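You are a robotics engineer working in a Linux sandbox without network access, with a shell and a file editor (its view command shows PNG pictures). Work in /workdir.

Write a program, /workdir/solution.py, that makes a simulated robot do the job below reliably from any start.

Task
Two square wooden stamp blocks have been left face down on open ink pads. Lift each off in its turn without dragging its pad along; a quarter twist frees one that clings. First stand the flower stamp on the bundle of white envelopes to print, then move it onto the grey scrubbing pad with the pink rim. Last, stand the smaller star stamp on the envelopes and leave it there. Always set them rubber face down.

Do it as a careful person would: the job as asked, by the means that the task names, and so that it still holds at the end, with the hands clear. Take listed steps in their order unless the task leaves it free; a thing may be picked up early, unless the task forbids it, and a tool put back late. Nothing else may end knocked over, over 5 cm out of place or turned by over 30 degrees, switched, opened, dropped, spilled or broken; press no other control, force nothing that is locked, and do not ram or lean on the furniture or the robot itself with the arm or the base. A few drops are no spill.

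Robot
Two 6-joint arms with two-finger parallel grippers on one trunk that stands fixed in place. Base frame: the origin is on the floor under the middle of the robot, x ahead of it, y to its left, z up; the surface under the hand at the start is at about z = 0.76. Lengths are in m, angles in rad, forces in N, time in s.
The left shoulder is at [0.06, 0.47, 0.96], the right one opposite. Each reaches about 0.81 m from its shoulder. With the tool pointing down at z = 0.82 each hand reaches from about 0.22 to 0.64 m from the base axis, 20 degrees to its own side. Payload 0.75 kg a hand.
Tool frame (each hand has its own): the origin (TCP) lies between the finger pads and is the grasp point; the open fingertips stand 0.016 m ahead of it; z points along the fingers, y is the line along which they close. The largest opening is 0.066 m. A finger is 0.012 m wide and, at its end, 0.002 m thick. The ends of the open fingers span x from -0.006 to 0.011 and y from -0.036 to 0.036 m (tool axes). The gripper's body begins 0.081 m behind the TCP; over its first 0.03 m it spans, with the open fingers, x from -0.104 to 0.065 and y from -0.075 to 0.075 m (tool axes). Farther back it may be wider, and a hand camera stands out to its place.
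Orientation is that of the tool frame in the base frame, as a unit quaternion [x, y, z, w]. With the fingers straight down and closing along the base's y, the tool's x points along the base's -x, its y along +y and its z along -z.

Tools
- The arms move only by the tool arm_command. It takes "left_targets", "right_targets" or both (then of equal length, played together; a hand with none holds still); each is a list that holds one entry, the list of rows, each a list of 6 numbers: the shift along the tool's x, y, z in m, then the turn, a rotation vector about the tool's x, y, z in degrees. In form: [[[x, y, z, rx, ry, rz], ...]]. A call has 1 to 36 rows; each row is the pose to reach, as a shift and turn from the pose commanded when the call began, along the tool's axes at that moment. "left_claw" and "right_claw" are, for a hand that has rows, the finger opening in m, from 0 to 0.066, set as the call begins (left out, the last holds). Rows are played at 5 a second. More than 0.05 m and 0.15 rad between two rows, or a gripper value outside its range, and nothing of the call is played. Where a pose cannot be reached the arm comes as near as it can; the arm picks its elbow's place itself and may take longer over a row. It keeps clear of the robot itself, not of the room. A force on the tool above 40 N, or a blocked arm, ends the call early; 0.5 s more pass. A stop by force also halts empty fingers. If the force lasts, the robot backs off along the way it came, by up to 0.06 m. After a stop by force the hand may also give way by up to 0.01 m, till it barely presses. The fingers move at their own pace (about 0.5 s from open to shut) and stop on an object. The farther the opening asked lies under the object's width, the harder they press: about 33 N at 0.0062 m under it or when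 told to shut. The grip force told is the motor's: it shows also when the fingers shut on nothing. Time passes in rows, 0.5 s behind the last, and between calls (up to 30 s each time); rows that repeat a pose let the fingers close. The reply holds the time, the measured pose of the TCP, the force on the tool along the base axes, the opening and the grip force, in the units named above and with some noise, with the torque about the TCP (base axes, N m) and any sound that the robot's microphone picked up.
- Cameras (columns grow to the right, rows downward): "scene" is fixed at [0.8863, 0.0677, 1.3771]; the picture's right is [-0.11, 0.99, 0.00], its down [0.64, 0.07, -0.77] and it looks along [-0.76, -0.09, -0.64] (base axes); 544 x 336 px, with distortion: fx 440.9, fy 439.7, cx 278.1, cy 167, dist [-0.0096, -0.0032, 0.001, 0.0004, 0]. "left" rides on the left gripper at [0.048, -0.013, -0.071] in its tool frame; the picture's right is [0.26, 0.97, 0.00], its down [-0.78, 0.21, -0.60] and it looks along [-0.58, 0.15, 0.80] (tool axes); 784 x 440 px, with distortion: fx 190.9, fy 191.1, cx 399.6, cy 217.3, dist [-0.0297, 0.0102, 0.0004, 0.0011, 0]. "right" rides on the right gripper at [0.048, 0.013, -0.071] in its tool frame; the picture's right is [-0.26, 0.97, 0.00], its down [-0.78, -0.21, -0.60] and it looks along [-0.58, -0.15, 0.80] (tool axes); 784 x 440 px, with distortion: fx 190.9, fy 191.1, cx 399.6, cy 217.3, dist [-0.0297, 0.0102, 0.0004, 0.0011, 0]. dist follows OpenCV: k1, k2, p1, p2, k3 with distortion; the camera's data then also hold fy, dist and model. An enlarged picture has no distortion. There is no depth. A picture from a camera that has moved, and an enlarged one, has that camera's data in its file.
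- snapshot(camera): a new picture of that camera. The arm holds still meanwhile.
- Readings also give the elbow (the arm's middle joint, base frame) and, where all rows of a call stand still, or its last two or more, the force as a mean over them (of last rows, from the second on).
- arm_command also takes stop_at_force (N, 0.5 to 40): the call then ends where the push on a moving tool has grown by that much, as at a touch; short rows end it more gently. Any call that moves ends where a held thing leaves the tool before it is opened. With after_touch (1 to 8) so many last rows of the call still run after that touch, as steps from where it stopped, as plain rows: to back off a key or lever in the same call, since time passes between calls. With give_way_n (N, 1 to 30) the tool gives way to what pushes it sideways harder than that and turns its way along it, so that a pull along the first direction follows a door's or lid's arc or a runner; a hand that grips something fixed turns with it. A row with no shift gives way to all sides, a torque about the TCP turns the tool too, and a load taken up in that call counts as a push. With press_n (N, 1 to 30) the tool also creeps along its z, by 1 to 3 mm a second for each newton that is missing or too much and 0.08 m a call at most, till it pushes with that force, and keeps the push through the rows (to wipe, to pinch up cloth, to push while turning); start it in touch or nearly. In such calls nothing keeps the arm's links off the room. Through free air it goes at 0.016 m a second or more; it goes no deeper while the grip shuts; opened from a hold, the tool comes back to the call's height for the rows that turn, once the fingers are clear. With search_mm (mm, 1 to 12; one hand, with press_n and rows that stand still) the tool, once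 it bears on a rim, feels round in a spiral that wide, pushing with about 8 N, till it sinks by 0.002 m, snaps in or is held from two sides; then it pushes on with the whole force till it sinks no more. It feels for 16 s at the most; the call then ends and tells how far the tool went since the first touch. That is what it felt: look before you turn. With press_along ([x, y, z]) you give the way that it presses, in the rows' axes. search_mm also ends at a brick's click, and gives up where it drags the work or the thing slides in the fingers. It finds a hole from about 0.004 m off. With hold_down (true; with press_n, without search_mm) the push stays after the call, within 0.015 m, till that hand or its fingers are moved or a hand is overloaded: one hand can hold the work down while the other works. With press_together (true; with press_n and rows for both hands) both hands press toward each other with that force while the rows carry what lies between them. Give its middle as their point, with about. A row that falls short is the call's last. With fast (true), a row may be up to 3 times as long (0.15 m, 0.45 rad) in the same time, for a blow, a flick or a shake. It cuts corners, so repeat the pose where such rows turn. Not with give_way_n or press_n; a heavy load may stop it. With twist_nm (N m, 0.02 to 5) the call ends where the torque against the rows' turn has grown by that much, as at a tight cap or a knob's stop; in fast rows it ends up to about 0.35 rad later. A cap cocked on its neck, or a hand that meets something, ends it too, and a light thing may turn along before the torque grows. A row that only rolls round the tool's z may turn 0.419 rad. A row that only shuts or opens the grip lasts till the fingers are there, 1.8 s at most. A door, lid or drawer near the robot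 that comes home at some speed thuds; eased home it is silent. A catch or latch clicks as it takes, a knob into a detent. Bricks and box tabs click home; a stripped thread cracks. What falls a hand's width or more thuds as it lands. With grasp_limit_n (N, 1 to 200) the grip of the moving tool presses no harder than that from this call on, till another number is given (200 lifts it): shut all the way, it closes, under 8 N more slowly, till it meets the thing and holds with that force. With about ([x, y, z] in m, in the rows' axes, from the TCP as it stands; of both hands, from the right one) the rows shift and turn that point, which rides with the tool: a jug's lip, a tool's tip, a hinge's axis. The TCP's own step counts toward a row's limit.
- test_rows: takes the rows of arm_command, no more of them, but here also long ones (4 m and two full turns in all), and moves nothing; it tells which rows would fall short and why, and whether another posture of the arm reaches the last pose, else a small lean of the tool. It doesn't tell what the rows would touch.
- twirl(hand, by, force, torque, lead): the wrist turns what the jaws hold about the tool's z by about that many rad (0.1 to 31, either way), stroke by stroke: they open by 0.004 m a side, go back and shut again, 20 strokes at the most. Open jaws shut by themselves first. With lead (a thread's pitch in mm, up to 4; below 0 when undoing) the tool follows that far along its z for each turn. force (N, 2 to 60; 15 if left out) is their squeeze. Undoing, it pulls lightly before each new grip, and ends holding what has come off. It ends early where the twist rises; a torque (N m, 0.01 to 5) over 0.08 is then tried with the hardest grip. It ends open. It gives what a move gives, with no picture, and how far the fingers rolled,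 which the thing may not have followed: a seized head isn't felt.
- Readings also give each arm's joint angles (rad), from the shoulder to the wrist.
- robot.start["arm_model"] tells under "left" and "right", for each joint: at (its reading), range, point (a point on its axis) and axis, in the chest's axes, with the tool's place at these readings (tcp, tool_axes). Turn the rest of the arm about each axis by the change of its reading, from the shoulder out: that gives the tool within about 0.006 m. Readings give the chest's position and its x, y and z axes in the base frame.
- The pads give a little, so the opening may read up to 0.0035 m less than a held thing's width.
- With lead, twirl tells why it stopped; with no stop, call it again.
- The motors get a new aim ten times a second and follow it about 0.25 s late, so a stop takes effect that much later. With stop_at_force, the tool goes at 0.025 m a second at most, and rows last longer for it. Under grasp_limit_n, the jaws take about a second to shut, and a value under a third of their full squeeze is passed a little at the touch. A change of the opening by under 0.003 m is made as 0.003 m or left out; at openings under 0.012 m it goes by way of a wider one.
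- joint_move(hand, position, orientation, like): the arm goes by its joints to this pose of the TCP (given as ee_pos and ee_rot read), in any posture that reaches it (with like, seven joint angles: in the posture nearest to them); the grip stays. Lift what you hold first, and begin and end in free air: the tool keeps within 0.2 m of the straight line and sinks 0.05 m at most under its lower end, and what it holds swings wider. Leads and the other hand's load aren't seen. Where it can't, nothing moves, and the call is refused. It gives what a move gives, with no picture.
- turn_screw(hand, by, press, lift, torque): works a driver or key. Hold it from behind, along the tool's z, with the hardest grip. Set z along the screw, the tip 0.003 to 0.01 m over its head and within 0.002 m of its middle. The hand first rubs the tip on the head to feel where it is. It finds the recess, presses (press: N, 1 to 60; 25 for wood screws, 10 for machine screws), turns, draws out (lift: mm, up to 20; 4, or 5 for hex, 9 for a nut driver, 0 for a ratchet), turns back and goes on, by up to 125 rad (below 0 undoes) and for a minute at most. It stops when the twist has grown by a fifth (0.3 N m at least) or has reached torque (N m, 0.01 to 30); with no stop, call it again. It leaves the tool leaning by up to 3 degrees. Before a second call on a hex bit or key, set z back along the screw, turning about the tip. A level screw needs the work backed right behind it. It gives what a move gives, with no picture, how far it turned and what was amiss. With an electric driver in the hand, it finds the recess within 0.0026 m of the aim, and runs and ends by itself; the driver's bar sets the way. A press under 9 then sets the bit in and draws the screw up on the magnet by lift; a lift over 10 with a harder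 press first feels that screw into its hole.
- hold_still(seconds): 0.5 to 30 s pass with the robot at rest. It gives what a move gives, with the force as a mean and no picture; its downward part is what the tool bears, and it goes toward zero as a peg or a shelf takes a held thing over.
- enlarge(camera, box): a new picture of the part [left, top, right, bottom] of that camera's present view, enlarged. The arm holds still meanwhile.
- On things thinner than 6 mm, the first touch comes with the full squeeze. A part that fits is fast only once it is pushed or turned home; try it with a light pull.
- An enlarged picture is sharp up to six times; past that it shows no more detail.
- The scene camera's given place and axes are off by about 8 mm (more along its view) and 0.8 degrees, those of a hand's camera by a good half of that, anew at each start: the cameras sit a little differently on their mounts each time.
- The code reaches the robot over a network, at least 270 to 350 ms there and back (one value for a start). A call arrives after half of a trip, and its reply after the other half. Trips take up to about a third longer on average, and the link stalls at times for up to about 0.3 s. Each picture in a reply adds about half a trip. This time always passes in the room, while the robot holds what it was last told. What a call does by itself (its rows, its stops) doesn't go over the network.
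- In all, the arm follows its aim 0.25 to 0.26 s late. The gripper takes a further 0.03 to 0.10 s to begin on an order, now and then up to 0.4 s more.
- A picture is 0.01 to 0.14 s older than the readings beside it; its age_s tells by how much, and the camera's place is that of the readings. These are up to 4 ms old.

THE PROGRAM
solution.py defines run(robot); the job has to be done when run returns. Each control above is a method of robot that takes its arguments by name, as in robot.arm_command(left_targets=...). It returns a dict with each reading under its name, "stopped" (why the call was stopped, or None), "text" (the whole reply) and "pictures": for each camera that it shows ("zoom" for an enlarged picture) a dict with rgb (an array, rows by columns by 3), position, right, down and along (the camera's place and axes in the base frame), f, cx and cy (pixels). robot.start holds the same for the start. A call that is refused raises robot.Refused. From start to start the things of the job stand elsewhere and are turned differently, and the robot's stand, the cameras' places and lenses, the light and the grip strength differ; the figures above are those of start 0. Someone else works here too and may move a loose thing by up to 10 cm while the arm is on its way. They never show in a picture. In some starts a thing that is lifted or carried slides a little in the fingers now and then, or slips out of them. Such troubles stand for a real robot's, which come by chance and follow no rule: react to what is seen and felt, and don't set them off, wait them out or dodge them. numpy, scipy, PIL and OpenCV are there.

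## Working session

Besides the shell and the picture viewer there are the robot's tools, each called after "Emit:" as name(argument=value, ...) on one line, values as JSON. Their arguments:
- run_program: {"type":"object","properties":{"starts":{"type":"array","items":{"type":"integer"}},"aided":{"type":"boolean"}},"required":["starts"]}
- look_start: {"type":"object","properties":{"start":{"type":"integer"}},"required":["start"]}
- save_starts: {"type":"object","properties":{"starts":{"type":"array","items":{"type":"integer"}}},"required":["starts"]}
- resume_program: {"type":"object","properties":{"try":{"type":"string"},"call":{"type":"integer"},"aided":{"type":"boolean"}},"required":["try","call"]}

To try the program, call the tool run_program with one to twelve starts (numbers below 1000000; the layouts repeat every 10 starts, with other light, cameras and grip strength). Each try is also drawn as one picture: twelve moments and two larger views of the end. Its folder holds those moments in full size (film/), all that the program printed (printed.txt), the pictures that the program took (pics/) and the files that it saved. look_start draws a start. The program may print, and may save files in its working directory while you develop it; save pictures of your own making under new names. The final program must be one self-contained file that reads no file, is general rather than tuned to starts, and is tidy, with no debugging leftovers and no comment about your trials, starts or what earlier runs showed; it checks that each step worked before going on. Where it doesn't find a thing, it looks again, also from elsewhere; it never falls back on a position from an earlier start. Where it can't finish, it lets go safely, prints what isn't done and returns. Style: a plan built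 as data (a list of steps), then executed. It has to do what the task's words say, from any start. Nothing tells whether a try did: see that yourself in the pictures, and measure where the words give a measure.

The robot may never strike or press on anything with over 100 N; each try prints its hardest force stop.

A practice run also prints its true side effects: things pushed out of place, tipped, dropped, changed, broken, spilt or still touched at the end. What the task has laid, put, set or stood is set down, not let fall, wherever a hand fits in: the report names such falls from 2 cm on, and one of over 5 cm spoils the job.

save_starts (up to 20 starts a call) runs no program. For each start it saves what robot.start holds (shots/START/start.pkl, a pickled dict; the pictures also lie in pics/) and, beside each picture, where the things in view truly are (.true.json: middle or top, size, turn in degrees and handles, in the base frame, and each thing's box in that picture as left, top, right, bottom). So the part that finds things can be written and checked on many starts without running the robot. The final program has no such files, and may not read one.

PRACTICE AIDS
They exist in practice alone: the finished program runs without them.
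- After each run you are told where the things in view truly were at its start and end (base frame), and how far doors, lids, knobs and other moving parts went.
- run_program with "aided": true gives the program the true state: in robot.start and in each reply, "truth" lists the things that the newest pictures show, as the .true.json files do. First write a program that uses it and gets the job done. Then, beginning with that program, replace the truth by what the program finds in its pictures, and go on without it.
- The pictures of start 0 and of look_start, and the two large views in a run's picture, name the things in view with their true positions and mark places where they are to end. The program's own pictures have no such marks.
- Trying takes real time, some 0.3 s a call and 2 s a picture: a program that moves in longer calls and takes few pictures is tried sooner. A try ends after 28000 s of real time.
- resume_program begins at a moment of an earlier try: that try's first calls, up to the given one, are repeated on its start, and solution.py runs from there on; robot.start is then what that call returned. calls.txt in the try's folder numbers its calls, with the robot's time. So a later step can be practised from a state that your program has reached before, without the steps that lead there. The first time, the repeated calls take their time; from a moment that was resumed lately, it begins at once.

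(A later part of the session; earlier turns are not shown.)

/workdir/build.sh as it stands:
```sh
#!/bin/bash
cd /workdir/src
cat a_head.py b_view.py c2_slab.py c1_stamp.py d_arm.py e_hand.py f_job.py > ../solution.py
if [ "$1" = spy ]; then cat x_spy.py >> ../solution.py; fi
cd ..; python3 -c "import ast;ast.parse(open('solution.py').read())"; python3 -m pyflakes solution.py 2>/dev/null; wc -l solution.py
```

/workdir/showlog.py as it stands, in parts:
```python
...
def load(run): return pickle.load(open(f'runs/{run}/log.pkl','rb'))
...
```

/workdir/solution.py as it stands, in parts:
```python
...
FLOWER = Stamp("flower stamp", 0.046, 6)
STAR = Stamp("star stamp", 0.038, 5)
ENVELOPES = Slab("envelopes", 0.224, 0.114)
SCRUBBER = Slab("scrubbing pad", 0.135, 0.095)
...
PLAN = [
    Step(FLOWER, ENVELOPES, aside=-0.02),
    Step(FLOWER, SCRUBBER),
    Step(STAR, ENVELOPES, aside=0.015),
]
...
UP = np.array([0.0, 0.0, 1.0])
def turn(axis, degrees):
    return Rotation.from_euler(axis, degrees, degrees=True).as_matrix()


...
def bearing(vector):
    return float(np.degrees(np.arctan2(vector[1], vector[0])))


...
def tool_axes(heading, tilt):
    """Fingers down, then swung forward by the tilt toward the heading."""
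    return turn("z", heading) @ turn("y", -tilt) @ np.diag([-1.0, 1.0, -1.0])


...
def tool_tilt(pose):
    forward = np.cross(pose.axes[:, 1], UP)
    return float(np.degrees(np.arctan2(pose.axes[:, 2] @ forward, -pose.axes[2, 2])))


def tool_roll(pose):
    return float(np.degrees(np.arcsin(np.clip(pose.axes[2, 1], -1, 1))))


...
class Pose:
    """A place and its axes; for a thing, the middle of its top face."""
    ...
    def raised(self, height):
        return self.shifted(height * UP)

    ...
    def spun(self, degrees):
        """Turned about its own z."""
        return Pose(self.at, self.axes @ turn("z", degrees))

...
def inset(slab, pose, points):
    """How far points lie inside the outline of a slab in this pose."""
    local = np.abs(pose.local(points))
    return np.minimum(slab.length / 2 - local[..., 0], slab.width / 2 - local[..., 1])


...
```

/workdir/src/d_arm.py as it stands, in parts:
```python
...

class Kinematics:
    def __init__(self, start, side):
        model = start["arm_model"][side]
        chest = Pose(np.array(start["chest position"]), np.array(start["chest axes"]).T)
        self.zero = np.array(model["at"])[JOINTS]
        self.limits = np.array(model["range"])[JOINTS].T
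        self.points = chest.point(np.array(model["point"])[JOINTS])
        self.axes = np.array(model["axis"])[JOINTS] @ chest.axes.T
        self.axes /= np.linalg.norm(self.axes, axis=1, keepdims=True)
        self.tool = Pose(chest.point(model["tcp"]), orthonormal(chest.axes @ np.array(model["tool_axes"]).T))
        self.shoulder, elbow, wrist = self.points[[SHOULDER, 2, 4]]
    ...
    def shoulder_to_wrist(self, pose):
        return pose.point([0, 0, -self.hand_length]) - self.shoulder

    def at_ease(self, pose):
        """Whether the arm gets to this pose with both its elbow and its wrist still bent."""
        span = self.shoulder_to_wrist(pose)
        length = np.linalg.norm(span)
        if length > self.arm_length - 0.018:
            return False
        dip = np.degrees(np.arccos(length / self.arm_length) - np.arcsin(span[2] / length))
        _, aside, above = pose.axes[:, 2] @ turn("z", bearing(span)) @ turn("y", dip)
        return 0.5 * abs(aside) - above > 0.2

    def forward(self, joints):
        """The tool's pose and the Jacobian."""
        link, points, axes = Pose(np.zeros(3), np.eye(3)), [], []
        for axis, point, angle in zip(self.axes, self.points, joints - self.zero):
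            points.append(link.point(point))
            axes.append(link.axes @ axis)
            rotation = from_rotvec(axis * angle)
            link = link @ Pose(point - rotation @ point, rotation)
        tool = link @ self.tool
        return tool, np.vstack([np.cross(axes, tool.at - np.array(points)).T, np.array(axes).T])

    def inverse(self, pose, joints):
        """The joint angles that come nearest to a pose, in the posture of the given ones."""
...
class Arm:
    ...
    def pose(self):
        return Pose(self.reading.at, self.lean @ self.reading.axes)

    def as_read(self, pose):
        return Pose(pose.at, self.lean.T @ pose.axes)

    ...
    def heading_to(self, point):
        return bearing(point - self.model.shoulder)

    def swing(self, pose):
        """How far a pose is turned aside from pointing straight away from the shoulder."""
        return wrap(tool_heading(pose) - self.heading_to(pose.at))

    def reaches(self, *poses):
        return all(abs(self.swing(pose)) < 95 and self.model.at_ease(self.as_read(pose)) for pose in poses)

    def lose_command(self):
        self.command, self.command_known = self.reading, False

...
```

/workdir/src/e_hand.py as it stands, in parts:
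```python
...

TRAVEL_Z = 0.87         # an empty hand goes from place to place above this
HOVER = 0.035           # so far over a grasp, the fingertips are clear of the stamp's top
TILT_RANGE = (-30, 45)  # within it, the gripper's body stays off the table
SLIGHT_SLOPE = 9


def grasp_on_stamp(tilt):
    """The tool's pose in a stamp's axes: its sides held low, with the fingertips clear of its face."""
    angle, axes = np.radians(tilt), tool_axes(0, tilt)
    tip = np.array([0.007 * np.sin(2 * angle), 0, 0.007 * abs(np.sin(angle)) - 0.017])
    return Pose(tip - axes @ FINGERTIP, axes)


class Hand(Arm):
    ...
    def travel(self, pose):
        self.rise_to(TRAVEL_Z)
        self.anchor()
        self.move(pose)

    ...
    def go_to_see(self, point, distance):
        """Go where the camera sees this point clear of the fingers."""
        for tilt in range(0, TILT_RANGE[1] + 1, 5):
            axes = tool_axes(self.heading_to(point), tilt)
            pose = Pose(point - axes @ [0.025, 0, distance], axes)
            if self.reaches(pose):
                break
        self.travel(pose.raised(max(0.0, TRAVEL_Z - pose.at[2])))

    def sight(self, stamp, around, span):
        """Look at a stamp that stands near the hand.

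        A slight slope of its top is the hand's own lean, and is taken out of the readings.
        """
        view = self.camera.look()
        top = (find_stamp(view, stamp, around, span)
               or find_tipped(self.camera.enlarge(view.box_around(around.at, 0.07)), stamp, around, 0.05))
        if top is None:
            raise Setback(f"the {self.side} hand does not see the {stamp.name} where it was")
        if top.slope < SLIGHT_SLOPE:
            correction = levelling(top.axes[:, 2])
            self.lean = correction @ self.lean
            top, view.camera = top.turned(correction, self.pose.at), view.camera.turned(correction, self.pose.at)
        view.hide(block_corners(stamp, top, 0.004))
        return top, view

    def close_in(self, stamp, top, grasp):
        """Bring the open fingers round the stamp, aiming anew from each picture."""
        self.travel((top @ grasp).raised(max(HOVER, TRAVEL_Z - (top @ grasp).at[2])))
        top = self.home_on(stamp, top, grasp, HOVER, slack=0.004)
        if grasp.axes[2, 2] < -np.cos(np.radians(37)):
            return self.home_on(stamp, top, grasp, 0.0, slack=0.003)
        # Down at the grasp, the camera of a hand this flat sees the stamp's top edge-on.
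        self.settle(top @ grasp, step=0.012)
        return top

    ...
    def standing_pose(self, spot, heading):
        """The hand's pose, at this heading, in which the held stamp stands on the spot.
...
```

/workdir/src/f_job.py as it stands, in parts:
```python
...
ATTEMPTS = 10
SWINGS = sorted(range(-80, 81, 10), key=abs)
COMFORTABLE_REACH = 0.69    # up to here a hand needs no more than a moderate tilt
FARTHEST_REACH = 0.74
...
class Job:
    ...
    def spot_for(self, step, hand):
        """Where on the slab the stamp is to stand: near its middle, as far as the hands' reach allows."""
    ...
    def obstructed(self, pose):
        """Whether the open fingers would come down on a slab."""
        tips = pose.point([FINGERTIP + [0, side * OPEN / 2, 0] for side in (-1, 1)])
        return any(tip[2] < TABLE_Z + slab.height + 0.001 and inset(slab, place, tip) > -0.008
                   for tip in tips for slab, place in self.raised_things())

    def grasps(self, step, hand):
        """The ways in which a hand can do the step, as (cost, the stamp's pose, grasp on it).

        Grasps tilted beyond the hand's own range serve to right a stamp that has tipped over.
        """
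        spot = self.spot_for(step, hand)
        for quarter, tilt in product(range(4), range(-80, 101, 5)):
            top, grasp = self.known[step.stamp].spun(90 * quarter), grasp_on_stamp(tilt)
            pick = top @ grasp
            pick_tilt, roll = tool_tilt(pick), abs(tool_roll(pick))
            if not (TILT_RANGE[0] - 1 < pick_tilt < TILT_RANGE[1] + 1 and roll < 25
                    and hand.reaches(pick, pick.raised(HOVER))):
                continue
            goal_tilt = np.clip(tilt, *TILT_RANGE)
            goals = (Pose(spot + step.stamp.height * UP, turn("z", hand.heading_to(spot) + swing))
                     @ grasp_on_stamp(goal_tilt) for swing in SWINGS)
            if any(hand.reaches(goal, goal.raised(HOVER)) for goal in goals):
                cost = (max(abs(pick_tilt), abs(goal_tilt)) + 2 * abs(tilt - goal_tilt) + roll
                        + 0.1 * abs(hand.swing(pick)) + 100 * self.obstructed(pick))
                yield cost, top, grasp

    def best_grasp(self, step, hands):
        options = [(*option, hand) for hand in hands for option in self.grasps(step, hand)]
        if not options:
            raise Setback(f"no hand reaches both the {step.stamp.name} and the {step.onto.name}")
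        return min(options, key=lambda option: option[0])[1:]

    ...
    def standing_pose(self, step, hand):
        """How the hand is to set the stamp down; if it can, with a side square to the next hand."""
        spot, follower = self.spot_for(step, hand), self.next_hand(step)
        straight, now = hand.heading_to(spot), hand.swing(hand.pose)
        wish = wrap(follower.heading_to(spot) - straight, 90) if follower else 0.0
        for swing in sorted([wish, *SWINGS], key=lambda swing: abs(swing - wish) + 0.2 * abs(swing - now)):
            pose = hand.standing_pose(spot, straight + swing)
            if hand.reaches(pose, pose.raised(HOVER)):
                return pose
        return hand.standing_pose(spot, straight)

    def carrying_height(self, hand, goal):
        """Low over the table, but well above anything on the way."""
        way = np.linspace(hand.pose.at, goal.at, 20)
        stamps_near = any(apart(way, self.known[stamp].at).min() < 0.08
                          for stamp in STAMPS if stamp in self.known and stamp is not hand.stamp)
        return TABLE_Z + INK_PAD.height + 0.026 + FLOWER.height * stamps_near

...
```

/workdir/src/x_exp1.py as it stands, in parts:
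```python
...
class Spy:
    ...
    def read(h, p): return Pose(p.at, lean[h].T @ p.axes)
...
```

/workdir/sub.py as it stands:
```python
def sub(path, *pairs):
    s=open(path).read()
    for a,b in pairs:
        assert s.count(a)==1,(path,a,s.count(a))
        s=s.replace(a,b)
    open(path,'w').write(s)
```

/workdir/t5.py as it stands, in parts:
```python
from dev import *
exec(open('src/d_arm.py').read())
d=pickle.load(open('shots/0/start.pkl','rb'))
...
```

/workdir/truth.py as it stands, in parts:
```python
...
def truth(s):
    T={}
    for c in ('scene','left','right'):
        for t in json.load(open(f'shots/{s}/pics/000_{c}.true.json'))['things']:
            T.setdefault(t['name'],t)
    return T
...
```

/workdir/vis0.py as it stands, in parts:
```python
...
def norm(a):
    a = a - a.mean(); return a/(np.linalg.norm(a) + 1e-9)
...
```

```bash
cd /workdir && python3 - <<'EOF'
from sub import sub
s=open('src/d_arm.py').read()
a=s.index('    def at_ease('); b=s.index('    def forward(')
s=s[:a]+'''    def strain(self, pose):
        """Nought while elbow and wrist stay well bent; about 100 where either is all but straight.

        A straight elbow turns the joints' friction into false force stops; a straight wrist flips over.
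        """
        span = self.shoulder_to_wrist(pose)
        length = np.linalg.norm(span)
        dip = np.degrees(np.arccos(min(length / self.arm_length, 1.0)) - np.arcsin(span[2] / length))
        _, aside, above = pose.axes[:, 2] @ turn("z", bearing(span)) @ turn("y", dip)
        return 4000 * max(0.0, length + 0.04 - self.arm_length) + 400 * max(0.0, 0.3 + above - 0.5 * abs(aside))

'''+s[b:]
a=s.index('    def reaches('); b=s.index('    def lose_command(')
s=s[:a]+'''    def strain(self, pose):
        """The worst on the way from this pose up to the height for travelling."""
        worst = max(self.model.strain(self.as_read(each)) for each in (pose, aloft(pose)))
        return worst + 3 * max(0.0, abs(self.swing(pose)) - 90)

'''+s[b:]
s=s.replace('''

class Kinematics:''','''TRAVEL_Z = 0.87     # an empty hand goes from place to place above this


def aloft(pose):
    return pose.raised(max(0.0, TRAVEL_Z - pose.at[2]))


class Kinematics:''')
open('src/d_arm.py','w').write(s)
s=open('src/e_hand.py').read()
a=s.index('        for tilt in range(0, TILT_RANGE'); b=s.index('    def sight(')
s=s[:a]+'''        tilted = (tool_axes(self.heading_to(point), tilt) for tilt in range(0, TILT_RANGE[1] + 1, 5))
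        self.travel(min((aloft(Pose(point - axes @ [0.025, 0, distance], axes)) for axes in tilted), key=self.strain))

'''+s[b:]
open('src/e_hand.py','w').write(s)
sub('src/e_hand.py',
("TRAVEL_Z = 0.87         # an empty hand goes from place to place above this\n",""),
("self.travel((top @ grasp).raised(max(HOVER, TRAVEL_Z - (top @ grasp).at[2])))","self.travel(aloft((top @ grasp).raised(HOVER)))"))
s=open('src/f_job.py').read()
a=s.index('        spot = self.spot_for(step, hand)\n        for quarter'); b=s.index('    def best_grasp(')
s=s[:a]+'''        spot = self.spot_for(step, hand)
        goals = [Pose(spot + step.stamp.height * UP, turn("z", hand.heading_to(spot) + swing)) for swing in SWINGS]
        for quarter, tilt in product(range(4), range(-80, 101, 5)):
            top, grasp = self.known[step.stamp].spun(90 * quarter), grasp_on_stamp(tilt)
            pick, goal_tilt = top @ grasp, np.clip(tilt, *TILT_RANGE)
            if TILT_RANGE[0] - 1 < tool_tilt(pick) < TILT_RANGE[1] + 1 and abs(tool_roll(pick)) < 25:
                strain = max(hand.strain(pick), min(hand.strain(goal @ grasp_on_stamp(goal_tilt)) for goal in goals))
                slant = max(abs(tool_tilt(pick)), abs(goal_tilt)) + 2 * abs(tilt - goal_tilt) + abs(tool_roll(pick))
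                if strain < 100:
                    yield strain + slant + 0.1 * abs(hand.swing(pick)) + 100 * self.obstructed(pick), top, grasp

'''+s[b:]
a=s.index("        for swing in sorted([wish"); b=s.index('    def carrying_height(')
s=s[:a]+'''
        def cost(pose):
            return hand.strain(pose) + 0.3 * abs(hand.swing(pose) - wish) + 0.06 * abs(hand.swing(pose) - now)

        return min((hand.standing_pose(spot, straight + swing) for swing in (wish, *SWINGS)), key=cost)

'''+s[b:]
open('src/f_job.py','w').write(s)
sub('src/f_job.py',('SWINGS = sorted(range(-80, 81, 10), key=abs)','SWINGS = range(-75, 76, 15)'),('COMFORTABLE_REACH = 0.69 ','COMFORTABLE_REACH = 0.65 '))
EOF
./build.sh; cat > t15.py <<'EOF'
import pickle,sys,time,numpy as np
exec(open('/workdir/solution.py').read())
from truth import truth
NAME={ENVELOPES:'bundle of envelopes',SCRUBBER:'stamp scrubbing pad',FLOWER:'flower stamp',STAR:'star stamp'}
class R: pass
for s in range(10):
    r=R(); r.start=pickle.load(open(f'shots/{s}/start.pkl','rb')); T=truth(s); j=Job(r)
    for th,n in NAME.items(): t=T[n]; j.known[th]=Pose(np.array([*t['centre'][:2],t['foot_top_z'][1]]),turn('z',t['yaw']))
    out=f'{s} E{j.known[ENVELOPES].at[:2].round(2)} {j.known[ENVELOPES].heading:.0f}'
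    for st in PLAN:
        t0=time.time(); top,g,h=j.best_grasp(st,j.hands); dt=time.time()-t0; p=top@g; h.reading=p; h.in_hand=g.inverse(); h.stamp=st.stamp
        q=j.standing_pose(st,h); L=lambda p:np.linalg.norm(h.model.shoulder_to_wrist(aloft(p)))
        out+=f' | {h.side[0]} t{tool_tilt(p):.0f} sw{h.swing(p):.0f}/{h.swing(q):.0f} {L(p):.3f}/{L(q):.3f} st{h.strain(p):.0f}/{h.strain(q):.0f} in{inset(st.onto,j.known[st.onto],(q@h.in_hand).at)*1e3:.0f}'
        j.known[st.stamp]=q@h.in_hand; h.stamp=None
    print(out,'%.2fs'%dt)
EOF
sed -n 1,12p truth.py; python3 t15.py
```

```text
1296 solution.py
import json,pickle,glob,numpy as np
def truth(s):
    T={}
    for c in ('scene','left','right'):
        for t in json.load(open(f'shots/{s}/pics/000_{c}.true.json'))['things']:
            T.setdefault(t['name'],t)
    return T
if __name__=='__main__':
  for s in range(20):
    T=truth(s); d=pickle.load(open(f'shots/{s}/start.pkl','rb'))
    print(s,'L',d['left_ee_pos'],d['left_ee_rot'],'R',d['right_ee_pos'],d['right_ee_rot'],'chest',d['chest position'],'cam',d['pictures']['scene']['position'],d['pictures']['scene']['f'],d['pictures']['left']['f'],d['pictures']['left']['rgb'].shape,d['pictures']['scene']['rgb'].shape)
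    for n in ['flower stamp','star stamp','blue ink pad','red ink pad','bundle of envelopes','stamp scrubbing pad']:
0 E[0.31 0.05] 69 | l t0 sw36/36 0.522/0.515 st0/0 in57 | r t5 sw-0/0 0.551/0.467 st0/0 in47 | l t20 sw-44/0 0.564/0.423 st0/0 in57 0.20s
1 E[0.31 0.12] 71 | l t0 sw36/33 0.522/0.456 st0/0 in57 | r t20 sw0/0 0.566/0.366 st0/0 in47 | l t20 sw-44/0 0.564/0.366 st0/0 in57 0.20s
2 E[0.29 0.14] -94 | l t0 sw36/35 0.522/0.436 st0/0 in57 | r t25 sw0/15 0.557/0.369 st0/0 in47 | l t20 sw-44/0 0.564/0.340 st0/1 in57 0.22s
3 E[0.28 0.01] -106 | l t10 sw44/41 0.560/0.509 st0/0 in57 | r t0 sw0/0 0.526/0.429 st0/0 in48 | r t15 sw-44/0 0.562/0.508 st0/0 in57 0.20s
4 E[0.29 0.1 ] -84 | l t0 sw36/36 0.522/0.473 st0/0 in57 | r t15 sw0/0 0.552/0.427 st0/0 in48 | l t20 sw-44/0 0.564/0.372 st0/0 in57 0.19s
5 E[0.34 0.16] -98 | l t0 sw36/28 0.522/0.457 st0/0 in57 | r t30 sw0/-15 0.556/0.412 st0/0 in47 | l t20 sw-44/0 0.564/0.349 st0/0 in57 0.19s
6 E[0.31 0.11] -79 | l t0 sw36/32 0.522/0.469 st0/0 in57 | r t20 sw0/0 0.560/0.376 st0/0 in47 | l t20 sw-44/0 0.564/0.368 st0/0 in57 0.20s
7 E[0.34 0.18] -84 | l t0 sw36/24 0.522/0.480 st0/0 in44 | r t30 sw0/-30 0.554/0.359 st0/0 in47 | l t20 sw-44/0 0.564/0.346 st0/0 in57 0.19s
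8 E[0.32 0.18] 118 | l t0 sw36/24 0.522/0.477 st0/0 in37 | r t30 sw0/30 0.558/0.363 st0/0 in48 | l t20 sw-44/-15 0.564/0.325 st0/0 in57 0.20s
9 E[0.35 0.1 ] 88 | l t10 sw44/26 0.560/0.472 st0/0 in57 | r t20 sw0/-15 0.560/0.320 st0/0 in48 | r t30 sw-44/0 0.527/0.556 st0/0 in57 0.20s
```

```bash
cd /workdir && ./build.sh spy
```

```text
1337 solution.py
```

Emit:
run_program(starts=[7,14,19,21,23,25,26,28], aided=true)

```text
start 7: the program ran to its end; ended at 146 s after 100 calls; force stops 0; side effects: none; picture: runs/012_start7/film.png
truly, at the start (base frame, m): flower stamp middle [0.47, 0.17, 0.787], turned -90.0 degrees; bundle of envelopes middle [0.345, 0.175, 0.767], turned -84.0 degrees; stamp scrubbing pad middle [0.384, -0.184, 0.767], turned 107.0 degrees; star stamp middle [0.48, 0.04, 0.787], turned -90.0 degrees; blue ink pad middle [0.47, 0.17, 0.768], turned -90.0 degrees; red ink pad middle [0.48, 0.04, 0.768], turned -90.0 degrees; ink roller middle [0.567, -0.17, 0.767], turned -90.0 degrees; white card with a blue corner middle [0.589, 0.276, 0.761], its own corners [[0.52, 0.331, 0.76], [0.519, 0.223, 0.76], [0.659, 0.222, 0.76], [0.659, 0.33, 0.76]], 100% lying open; blending tool for blue ink middle [0.603, 0.194, 0.773], turned -84.0 degrees; rubber roller middle [0.635, -0.17, 0.776], turned to 1.8 degrees (shut 0.0, open 360.0); blue foam pad middle [0.642, 0.199, 0.779], turned -84.0 degrees; craft heat tool middle [0.596, -0.285, 0.785], turned -90.0 degrees; heat tool switch middle [0.655, -0.286, 0.815], turned to -12.0 degrees (shut -12.0, open 12.0)
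truly, at the end (base frame, m): flower stamp middle [0.385, -0.185, 0.786], turned -95.0 degrees; bundle of envelopes middle [0.346, 0.174, 0.767], turned -84.0 degrees; stamp scrubbing pad middle [0.387, -0.182, 0.767], turned 106.0 degrees; star stamp middle [0.344, 0.189, 0.786], turned -118.0 degrees; embosser lever middle [0.567, -0.49, 0.875], turned to -0.0 degrees (shut 0.0, open 33.0); blue ink pad middle [0.47, 0.171, 0.768], turned -90.0 degrees; craft heat tool middle [0.596, -0.285, 0.785], turned -90.0 degrees; white card with a blue corner middle [0.589, 0.276, 0.761], its own corners [[0.52, 0.331, 0.76], [0.519, 0.223, 0.76], [0.659, 0.222, 0.76], [0.659, 0.33, 0.76]], 100% lying open; ink roller middle [0.567, -0.17, 0.767], turned -90.0 degrees; heat tool switch middle [0.655, -0.286, 0.815], turned to -12.0 degrees (shut -12.0, open 12.0); seal embosser middle [0.587, -0.49, 0.803], turned -90.0 degrees; embosser die middle [0.61, -0.49, 0.783], slid to -0.0 (shut 0.0, open 0.008); blending tool for blue ink middle [0.603, 0.194, 0.773], turned -84.0 degrees; red ink pad middle [0.48, 0.041, 0.768], turned -90.0 degrees; blue foam pad middle [0.642, 0.199, 0.779], turned -84.0 degrees
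truly, parts that move: rubber roller turns from 0 (shut) to 360 (open) degrees: 1.8 at the start, 1.8 to 1.8 on the way, 1.8 at the end; heat tool switch turns from -12 (shut) to 12 (open) degrees: -12 at the start, -12 to -12 on the way, -12 at the end; embosser lever turns from 0 (shut) to 33 (open) degrees: -0 at the start, -0 to -0 on the way, -0 at the end; embosser die slides from 0 (shut) to 8 (open) mm: -0 at the start, -0 to -0 on the way, -0 at the end
Trying to stand the flower stamp on the scrubbing pad: the flower stamp is no longer where the hand aimed.
Done: both stamps stand where they should.

start 14: the program ran to its end; ended at 135 s after 92 calls; force stops 0; side effects: none; picture: runs/012_start14/film.png
truly, at the start (base frame, m): flower stamp middle [0.47, 0.17, 0.787], turned -90.0 degrees; bundle of envelopes middle [0.29, 0.095, 0.767], turned -85.0 degrees; stamp scrubbing pad middle [0.401, -0.155, 0.767], turned 147.0 degrees; star stamp middle [0.48, 0.04, 0.787], turned -90.0 degrees; red ink pad middle [0.48, 0.04, 0.768], turned -90.0 degrees; ink roller middle [0.567, -0.17, 0.767], turned -90.0 degrees; blue ink pad middle [0.47, 0.17, 0.768], turned -90.0 degrees; rubber roller middle [0.635, -0.17, 0.776], turned to 1.8 degrees (shut 0.0, open 360.0); white card with a blue corner middle [0.589, 0.276, 0.761], its own corners [[0.52, 0.331, 0.76], [0.519, 0.223, 0.76], [0.659, 0.222, 0.76], [0.659, 0.33, 0.76]], 100% lying open; blending tool for blue ink middle [0.603, 0.194, 0.773], turned -84.0 degrees; craft heat tool middle [0.596, -0.285, 0.785], turned -90.0 degrees; blue foam pad middle [0.642, 0.199, 0.779], turned -84.0 degrees; heat tool switch middle [0.655, -0.286, 0.815], turned to -12.0 degrees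 (shut -12.0, open 12.0)
truly, at the end (base frame, m): flower stamp middle [0.396, -0.16, 0.786], turned -132.0 degrees; bundle of envelopes middle [0.29, 0.094, 0.767], turned -85.0 degrees; stamp scrubbing pad middle [0.402, -0.153, 0.767], turned 147.0 degrees; star stamp middle [0.289, 0.111, 0.786], turned -62.0 degrees; embosser lever middle [0.567, -0.49, 0.875], turned to -0.0 degrees (shut 0.0, open 33.0); blue ink pad middle [0.47, 0.169, 0.768], turned -90.0 degrees; white card with a blue corner middle [0.589, 0.276, 0.761], its own corners [[0.52, 0.331, 0.76], [0.519, 0.223, 0.76], [0.659, 0.222, 0.76], [0.659, 0.33, 0.76]], 100% lying open; craft heat tool middle [0.596, -0.285, 0.785], turned -90.0 degrees; ink roller middle [0.567, -0.17, 0.767], turned -90.0 degrees; heat tool switch middle [0.655, -0.286, 0.815], turned to -12.0 degrees (shut -12.0, open 12.0); blending tool for blue ink middle [0.603, 0.194, 0.773], turned -84.0 degrees; seal embosser middle [0.587, -0.49, 0.803], turned -90.0 degrees; embosser die middle [0.61, -0.49, 0.783], slid to -0.0 (shut 0.0, open 0.008); red ink pad middle [0.48, 0.04, 0.768], turned -90.0 degrees; blue foam pad middle [0.642, 0.199, 0.779], turned -84.0 degrees; rubber roller middle [0.635, -0.17, 0.776], turned to 1.8 degrees (shut 0.0, open 360.0)
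truly, parts that move: rubber roller turns from 0 (shut) to 360 (open) degrees: 1.8 at the start, 1.8 to 1.8 on the way, 1.8 at the end; heat tool switch turns from -12 (shut) to 12 (open) degrees: -12 at the start, -12 to -12 on the way, -12 at the end; embosser die slides from 0 (shut) to 8 (open) mm: -0 at the start, -0 to -0 on the way, -0 at the end; embosser lever turns from 0 (shut) to 33 (open) degrees: -0 at the start, -0 to -0 on the way, -0 at the end
Done: both stamps stand where they should.

start 19: the program ran to its end; ended at 133 s after 86 calls; force stops 0; side effects: none; picture: runs/012_start19/film.png
truly, at the start (base frame, m): flower stamp middle [0.47, 0.07, 0.787], turned -90.0 degrees; bundle of envelopes middle [0.35, 0.096, 0.767], turned 88.0 degrees; stamp scrubbing pad middle [0.302, -0.192, 0.767], turned -51.0 degrees; star stamp middle [0.48, -0.06, 0.787], turned -90.0 degrees; blue ink pad middle [0.47, 0.07, 0.768], turned -90.0 degrees; red ink pad middle [0.48, -0.06, 0.768], turned -90.0 degrees; white card with a blue corner middle [0.589, 0.177, 0.761], its own corners [[0.52, 0.231, 0.76], [0.519, 0.123, 0.76], [0.659, 0.122, 0.76], [0.659, 0.23, 0.76]], 100% lying open; blending tool for blue ink middle [0.603, 0.094, 0.773], turned -84.0 degrees; blue foam pad middle [0.642, 0.099, 0.779], turned -84.0 degrees; ink roller middle [0.567, -0.27, 0.767], turned -90.0 degrees; rubber roller middle [0.635, -0.27, 0.776], turned to 1.8 degrees (shut 0.0, open 360.0); blue ink pad lid middle [0.684, 0.351, 0.767], turned -64.0 degrees; craft heat tool middle [0.596, -0.385, 0.785], turned -90.0 degrees; heat tool switch middle [0.655, -0.386, 0.815], turned to -12.0 degrees (shut -12.0, open 12.0)
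truly, at the end (base frame, m): flower stamp middle [0.303, -0.193, 0.786], turned -39.0 degrees; bundle of envelopes middle [0.35, 0.096, 0.767], turned 88.0 degrees; stamp scrubbing pad middle [0.304, -0.19, 0.767], turned -51.0 degrees; star stamp middle [0.351, 0.094, 0.786], turned -115.0 degrees; ink roller middle [0.567, -0.27, 0.767], turned -90.0 degrees; craft heat tool middle [0.596, -0.385, 0.785], turned -90.0 degrees; blue ink pad middle [0.468, 0.07, 0.768], turned -90.0 degrees; heat tool switch middle [0.655, -0.386, 0.815], turned to -12.0 degrees (shut -12.0, open 12.0); red ink pad middle [0.477, -0.06, 0.768], turned -90.0 degrees; rubber roller middle [0.635, -0.27, 0.776], turned to 1.8 degrees (shut 0.0, open 360.0); white card with a blue corner middle [0.589, 0.177, 0.761], its own corners [[0.52, 0.231, 0.76], [0.519, 0.123, 0.76], [0.659, 0.122, 0.76], [0.659, 0.23, 0.76]], 100% lying open; blank white card middle [0.575, 0.525, 0.761], its own corners [[0.502, 0.575, 0.76], [0.508, 0.467, 0.76], [0.648, 0.475, 0.76], [0.642, 0.583, 0.76]], 100% lying open; blue ink pad lid middle [0.684, 0.351, 0.767], turned -64.0 degrees
truly, parts that move: rubber roller turns from 0 (shut) to 360 (open) degrees: 1.8 at the start, 1.8 to 1.8 on the way, 1.8 at the end; heat tool switch turns from -12 (shut) to 12 (open) degrees: -12 at the start, -12 to -12 on the way, -12 at the end; embosser lever turns from 0 (shut) to 33 (open) degrees: -0 at the start, -0 to -0 on the way, -0 at the end
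Done: both stamps stand where they should.

start 21: the program ran to its end; ended at 297 s after 204 calls; force stops 0; side effects: none; picture: runs/012_start21/film.png
truly, at the start (base frame, m): flower stamp middle [0.47, 0.17, 0.787], turned -90.0 degrees; bundle of envelopes middle [0.311, 0.123, 0.767], turned 71.0 degrees; stamp scrubbing pad middle [0.328, -0.147, 0.767], turned -142.0 degrees; star stamp middle [0.48, 0.04, 0.787], turned -90.0 degrees; blue ink pad middle [0.47, 0.17, 0.768], turned -90.0 degrees; red ink pad middle [0.48, 0.04, 0.768], turned -90.0 degrees; white card with a blue corner middle [0.589, 0.276, 0.761], its own corners [[0.52, 0.331, 0.76], [0.519, 0.223, 0.76], [0.659, 0.222, 0.76], [0.659, 0.33, 0.76]], 100% lying open; blending tool for blue ink middle [0.603, 0.194, 0.773], turned -84.0 degrees; blue foam pad middle [0.642, 0.199, 0.779], turned -84.0 degrees; ink roller middle [0.567, -0.17, 0.767], turned -90.0 degrees
truly, at the end (base frame, m): flower stamp middle [0.33, -0.144, 0.786], turned -133.0 degrees; bundle of envelopes middle [0.316, 0.12, 0.767], turned 71.0 degrees; stamp scrubbing pad middle [0.33, -0.143, 0.767], turned -142.0 degrees; star stamp middle [0.323, 0.133, 0.786], turned -138.0 degrees; embosser lever middle [0.567, -0.49, 0.875], turned to -0.0 degrees (shut 0.0, open 33.0); blue ink pad middle [0.473, 0.172, 0.768], turned -88.0 degrees; craft heat tool middle [0.596, -0.285, 0.785], turned -90.0 degrees; white card with a blue corner middle [0.589, 0.276, 0.761], its own corners [[0.52, 0.331, 0.76], [0.519, 0.223, 0.76], [0.659, 0.222, 0.76], [0.659, 0.33, 0.76]], 100% lying open; ink roller middle [0.567, -0.17, 0.767], turned -90.0 degrees; heat tool switch middle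 [0.655, -0.286, 0.815], turned to -12.0 degrees (shut -12.0, open 12.0); seal embosser middle [0.587, -0.49, 0.803], turned -90.0 degrees; embosser die middle [0.61, -0.49, 0.783], slid to -0.0 (shut 0.0, open 0.008); blending tool for blue ink middle [0.603, 0.194, 0.773], turned -84.0 degrees; red ink pad middle [0.48, 0.041, 0.768], turned -90.0 degrees; rubber roller middle [0.635, -0.17, 0.776], turned to 1.8 degrees (shut 0.0, open 360.0)
truly, parts that move: embosser lever turns from 0 (shut) to 33 (open) degrees: -0 at the start, -0 to -0 on the way, -0 at the end; heat tool switch turns from -12 (shut) to 12 (open) degrees: -12 at the start, -12 to -12 on the way, -12 at the end; rubber roller turns from 0 (shut) to 360 (open) degrees: 1.8 at the start, 1.8 to 1.8 on the way, 1.8 at the end; embosser die slides from 0 (shut) to 8 (open) mm: -0 at the start, -0 to -0 on the way, -0 at the end
Trying to stand the flower stamp on the envelopes: the left arm was stopped: stopped in row 5 (left hand): the held thing left the tool; the commanded pose is now the measured one.
Trying to stand the flower stamp on the envelopes: the left hand does not come to rest at the flower stamp.
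Trying to stand the flower stamp on the scrubbing pad: the right hand does not see the flower stamp where it was.
Done: both stamps stand where they should.

start 23: the program ran to its end; ended at 136 s after 89 calls; force stops 0; side effects: none; picture: runs/012_start23/film.png
truly, at the start (base frame, m): flower stamp middle [0.47, 0.07, 0.787], turned -90.0 degrees; bundle of envelopes middle [0.281, 0.014, 0.767], turned -106.0 degrees; stamp scrubbing pad middle [0.362, -0.19, 0.767], turned -160.0 degrees; star stamp middle [0.48, -0.06, 0.787], turned -90.0 degrees; red ink pad middle [0.48, -0.06, 0.768], turned -90.0 degrees; blue ink pad middle [0.47, 0.07, 0.768], turned -90.0 degrees; ink roller middle [0.567, -0.27, 0.767], turned -90.0 degrees; white card with a blue corner middle [0.589, 0.176, 0.761], its own corners [[0.52, 0.231, 0.76], [0.519, 0.123, 0.76], [0.659, 0.122, 0.76], [0.659, 0.23, 0.76]], 100% lying open; blending tool for blue ink middle [0.603, 0.094, 0.773], turned -84.0 degrees; rubber roller middle [0.635, -0.27, 0.776], turned to 1.8 degrees (shut 0.0, open 360.0)
truly, at the end (base frame, m): flower stamp middle [0.362, -0.191, 0.786], turned -48.0 degrees; bundle of envelopes middle [0.282, 0.014, 0.767], turned -106.0 degrees; stamp scrubbing pad middle [0.362, -0.19, 0.767], turned -160.0 degrees; star stamp middle [0.285, 0.027, 0.786], turned -25.0 degrees; ink roller middle [0.567, -0.27, 0.767], turned -90.0 degrees; craft heat tool middle [0.596, -0.385, 0.785], turned -90.0 degrees; embosser lever middle [0.567, -0.59, 0.875], turned to -0.0 degrees (shut 0.0, open 33.0); blue ink pad middle [0.466, 0.07, 0.768], turned -90.0 degrees; heat tool switch middle [0.655, -0.386, 0.815], turned to -12.0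 degrees (shut -12.0, open 12.0); red ink pad middle [0.48, -0.059, 0.768], turned -90.0 degrees; rubber roller middle [0.635, -0.27, 0.776], turned to 1.8 degrees (shut 0.0, open 360.0); white card with a blue corner middle [0.589, 0.176, 0.761], its own corners [[0.52, 0.231, 0.76], [0.519, 0.123, 0.76], [0.659, 0.122, 0.76], [0.659, 0.23, 0.76]], 100% lying open; blank white card middle [0.575, 0.525, 0.761], its own corners [[0.503, 0.575, 0.76], [0.508, 0.467, 0.76], [0.648, 0.475, 0.76], [0.642, 0.582, 0.76]], 100% lying open; blue ink pad lid middle [0.684, 0.351, 0.767], turned -64.0 degrees
truly, parts that move: rubber roller turns from 0 (shut) to 360 (open) degrees: 1.8 at the start, 1.8 to 1.8 on the way, 1.8 at the end; embosser lever turns from 0 (shut) to 33 (open) degrees: -0 at the start, -0 to -0 on the way, -0 at the end; heat tool switch turns from -12 (shut) to 12 (open) degrees: -12 at the start, -12 to -12 on the way, -12 at the end
Done: both stamps stand where they should.

start 25: the program ran to its end; ended at 126 s after 88 calls; force stops 0; side effects: none; picture: runs/012_start25/film.png
truly, at the start (base frame, m): flower stamp middle [0.47, 0.17, 0.787], turned -90.0 degrees; bundle of envelopes middle [0.336, 0.165, 0.767], turned -98.0 degrees; stamp scrubbing pad middle [0.402, -0.107, 0.767], turned -128.0 degrees; star stamp middle [0.48, 0.04, 0.787], turned -90.0 degrees; blue ink pad middle [0.47, 0.17, 0.768], turned -90.0 degrees; red ink pad middle [0.48, 0.04, 0.768], turned -90.0 degrees; white card with a blue corner middle [0.589, 0.277, 0.761], its own corners [[0.52, 0.331, 0.76], [0.519, 0.223, 0.76], [0.659, 0.222, 0.76], [0.659, 0.33, 0.76]], 100% lying open; blending tool for blue ink middle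 [0.603, 0.194, 0.773], turned -84.0 degrees; ink roller middle [0.567, -0.17, 0.767], turned -90.0 degrees; blue foam pad middle [0.642, 0.199, 0.779], turned -84.0 degrees
truly, at the end (base frame, m): flower stamp middle [0.402, -0.106, 0.786], turned -131.0 degrees; bundle of envelopes middle [0.336, 0.165, 0.767], turned -98.0 degrees; stamp scrubbing pad middle [0.404, -0.105, 0.767], turned -128.0 degrees; star stamp middle [0.34, 0.18, 0.786], turned -130.0 degrees; embosser lever middle [0.568, -0.49, 0.875], turned to -0.0 degrees (shut 0.0, open 33.0); blue ink pad middle [0.47, 0.172, 0.768], turned -90.0 degrees; craft heat tool middle [0.596, -0.285, 0.785], turned -90.0 degrees; white card with a blue corner middle [0.589, 0.277, 0.761], its own corners [[0.52, 0.331, 0.76], [0.519, 0.223, 0.76], [0.659, 0.222, 0.76], [0.659, 0.33, 0.76]], 100% lying open; ink roller middle [0.567, -0.17, 0.767], turned -90.0 degrees; heat tool switch middle [0.655, -0.286, 0.815], turned to -12.0 degrees (shut -12.0, open 12.0); seal embosser middle [0.587, -0.49, 0.803], turned -90.0 degrees; embosser die middle [0.61, -0.49, 0.783], slid to -0.0 (shut 0.0, open 0.008); blending tool for blue ink middle [0.603, 0.194, 0.773], turned -84.0 degrees; red ink pad middle [0.48, 0.042, 0.768], turned -90.0 degrees; blue foam pad middle [0.642, 0.199, 0.779], turned -84.0 degrees; rubber roller middle [0.635, -0.17, 0.776], turned to 1.8 degrees (shut 0.0, open 360.0)
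truly, parts that move: embosser lever turns from 0 (shut) to 33 (open) degrees: -0 at the start, -0 to -0 on the way, -0 at the end; heat tool switch turns from -12 (shut) to 12 (open) degrees: -12 at the start, -12 to -12 on the way, -12 at the end; embosser die slides from 0 (shut) to 8 (open) mm: -0 at the start, -0 to -0 on the way, -0 at the end; rubber roller turns from 0 (shut) to 360 (open) degrees: 1.8 at the start, 1.8 to 1.8 on the way, 1.8 at the end
Done: both stamps stand where they should.

start 26: the program ran to its end; ended at 134 s after 90 calls; force stops 0; side effects: none; picture: runs/012_start26/film.png
truly, at the start (base frame, m): flower stamp middle [0.47, 0.17, 0.787], turned -90.0 degrees; bundle of envelopes middle [0.31, 0.113, 0.767], turned -79.0 degrees; stamp scrubbing pad middle [0.386, -0.189, 0.767], turned 34.0 degrees; star stamp middle [0.48, 0.04, 0.787], turned -90.0 degrees; blue ink pad middle [0.47, 0.17, 0.768], turned -90.0 degrees; red ink pad middle [0.48, 0.04, 0.768], turned -90.0 degrees; ink roller middle [0.567, -0.17, 0.767], turned -90.0 degrees; blending tool for blue ink middle [0.603, 0.194, 0.773], turned -84.0 degrees; rubber roller middle [0.635, -0.17, 0.776], turned to 1.8 degrees (shut 0.0, open 360.0); white card with a blue corner middle [0.589, 0.276, 0.761], its own corners [[0.52, 0.331, 0.76], [0.519, 0.223, 0.76], [0.659, 0.222, 0.76], [0.659, 0.33, 0.76]], 100% lying open; craft heat tool middle [0.596, -0.285, 0.785], turned -90.0 degrees; heat tool switch middle [0.655, -0.286, 0.815], turned to -12.0 degrees (shut -12.0, open 12.0)
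truly, at the end (base frame, m): flower stamp middle [0.381, -0.192, 0.786], turned -137.0 degrees; bundle of envelopes middle [0.311, 0.112, 0.767], turned -79.0 degrees; stamp scrubbing pad middle [0.387, -0.188, 0.767], turned 34.0 degrees; star stamp middle [0.309, 0.118, 0.786], turned -141.0 degrees; blue ink pad middle [0.47, 0.172, 0.768], turned -90.0 degrees; embosser lever middle [0.567, -0.49, 0.875], turned to -0.0 degrees (shut 0.0, open 33.0); white card with a blue corner middle [0.589, 0.276, 0.761], its own corners [[0.52, 0.331, 0.76], [0.519, 0.223, 0.76], [0.659, 0.222, 0.76], [0.659, 0.33, 0.76]], 100% lying open; craft heat tool middle [0.596, -0.285, 0.785], turned -90.0 degrees; ink roller middle [0.567, -0.17, 0.767], turned -90.0 degrees; heat tool switch middle [0.655, -0.286, 0.815], turned to -12.0 degrees (shut -12.0, open 12.0); blending tool for blue ink middle [0.603, 0.194, 0.773], turned -84.0 degrees; seal embosser middle [0.587, -0.49, 0.803], turned -90.0 degrees; embosser die middle [0.61, -0.49, 0.783], slid to -0.0 (shut 0.0, open 0.008); red ink pad middle [0.48, 0.041, 0.768], turned -90.0 degrees; blue foam pad middle [0.642, 0.199, 0.779], turned -84.0 degrees; rubber roller middle [0.635, -0.17, 0.776], turned to 1.8 degrees (shut 0.0, open 360.0)
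truly, parts that move: rubber roller turns from 0 (shut) to 360 (open) degrees: 1.8 at the start, 1.8 to 1.8 on the way, 1.8 at the end; heat tool switch turns from -12 (shut) to 12 (open) degrees: -12 at the start, -12 to -12 on the way, -12 at the end; embosser lever turns from 0 (shut) to 33 (open) degrees: -0 at the start, -0 to -0 on the way, -0 at the end; embosser die slides from 0 (shut) to 8 (open) mm: -0 at the start, -0 to -0 on the way, -0 at the end
Done: both stamps stand where they should.

start 28: the program ran to its end; ended at 133 s after 90 calls; force stops 0; side effects: none; picture: runs/012_start28/film.png
truly, at the start (base frame, m): flower stamp middle [0.47, 0.17, 0.787], turned -90.0 degrees; bundle of envelopes middle [0.317, 0.179, 0.767], turned 118.0 degrees; stamp scrubbing pad middle [0.384, -0.178, 0.767], turned 83.0 degrees; star stamp middle [0.48, 0.04, 0.787], turned -90.0 degrees; red ink pad middle [0.48, 0.04, 0.768], turned -90.0 degrees; blue ink pad middle [0.47, 0.17, 0.768], turned -90.0 degrees; ink roller middle [0.567, -0.17, 0.767], turned -90.0 degrees; rubber roller middle [0.635, -0.17, 0.776], turned to 1.8 degrees (shut 0.0, open 360.0); white card with a blue corner middle [0.589, 0.276, 0.761], its own corners [[0.52, 0.331, 0.76], [0.519, 0.223, 0.76], [0.659, 0.222, 0.76], [0.659, 0.33, 0.76]], 100% lying open; blending tool for blue ink middle [0.603, 0.194, 0.773], turned -84.0 degrees; craft heat tool middle [0.596, -0.285, 0.785], turned -90.0 degrees; blue foam pad middle [0.642, 0.199, 0.779], turned -84.0 degrees; heat tool switch middle [0.655, -0.286, 0.815], turned to -12.0 degrees (shut -12.0, open 12.0)
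truly, at the end (base frame, m): flower stamp middle [0.383, -0.177, 0.786], turned -172.0 degrees; bundle of envelopes middle [0.318, 0.177, 0.767], turned 118.0 degrees; stamp scrubbing pad middle [0.385, -0.177, 0.767], turned 83.0 degrees; star stamp middle [0.312, 0.191, 0.786], turned -135.0 degrees; embosser lever middle [0.567, -0.49, 0.875], turned to -0.0 degrees (shut 0.0, open 33.0); blue ink pad middle [0.47, 0.168, 0.768], turned -90.0 degrees; white card with a blue corner middle [0.589, 0.276, 0.761], its own corners [[0.52, 0.331, 0.76], [0.519, 0.223, 0.76], [0.659, 0.222, 0.76], [0.659, 0.33, 0.76]], 100% lying open; craft heat tool middle [0.596, -0.285, 0.785], turned -90.0 degrees; ink roller middle [0.567, -0.17, 0.767], turned -90.0 degrees; heat tool switch middle [0.655, -0.286, 0.815], turned to -12.0 degrees (shut -12.0, open 12.0); blending tool for blue ink middle [0.603, 0.194, 0.773], turned -84.0 degrees; seal embosser middle [0.587, -0.49, 0.803], turned -90.0 degrees; embosser die middle [0.61, -0.49, 0.783], slid to -0.0 (shut 0.0, open 0.008); red ink pad middle [0.48, 0.042, 0.768], turned -90.0 degrees; rubber roller middle [0.635, -0.17, 0.776], turned to 1.8 degrees (shut 0.0, open 360.0)
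truly, parts that move: rubber roller turns from 0 (shut) to 360 (open) degrees: 1.8 at the start, 1.8 to 1.8 on the way, 1.8 at the end; heat tool switch turns from -12 (shut) to 12 (open) degrees: -12 at the start, -12 to -12 on the way, -12 at the end; embosser lever turns from 0 (shut) to 33 (open) degrees: -0 at the start, -0 to -0 on the way, -0 at the end; embosser die slides from 0 (shut) to 8 (open) mm: -0 at the start, -0 to -0 on the way, -0 at the end
Done: both stamps stand where they should.
```

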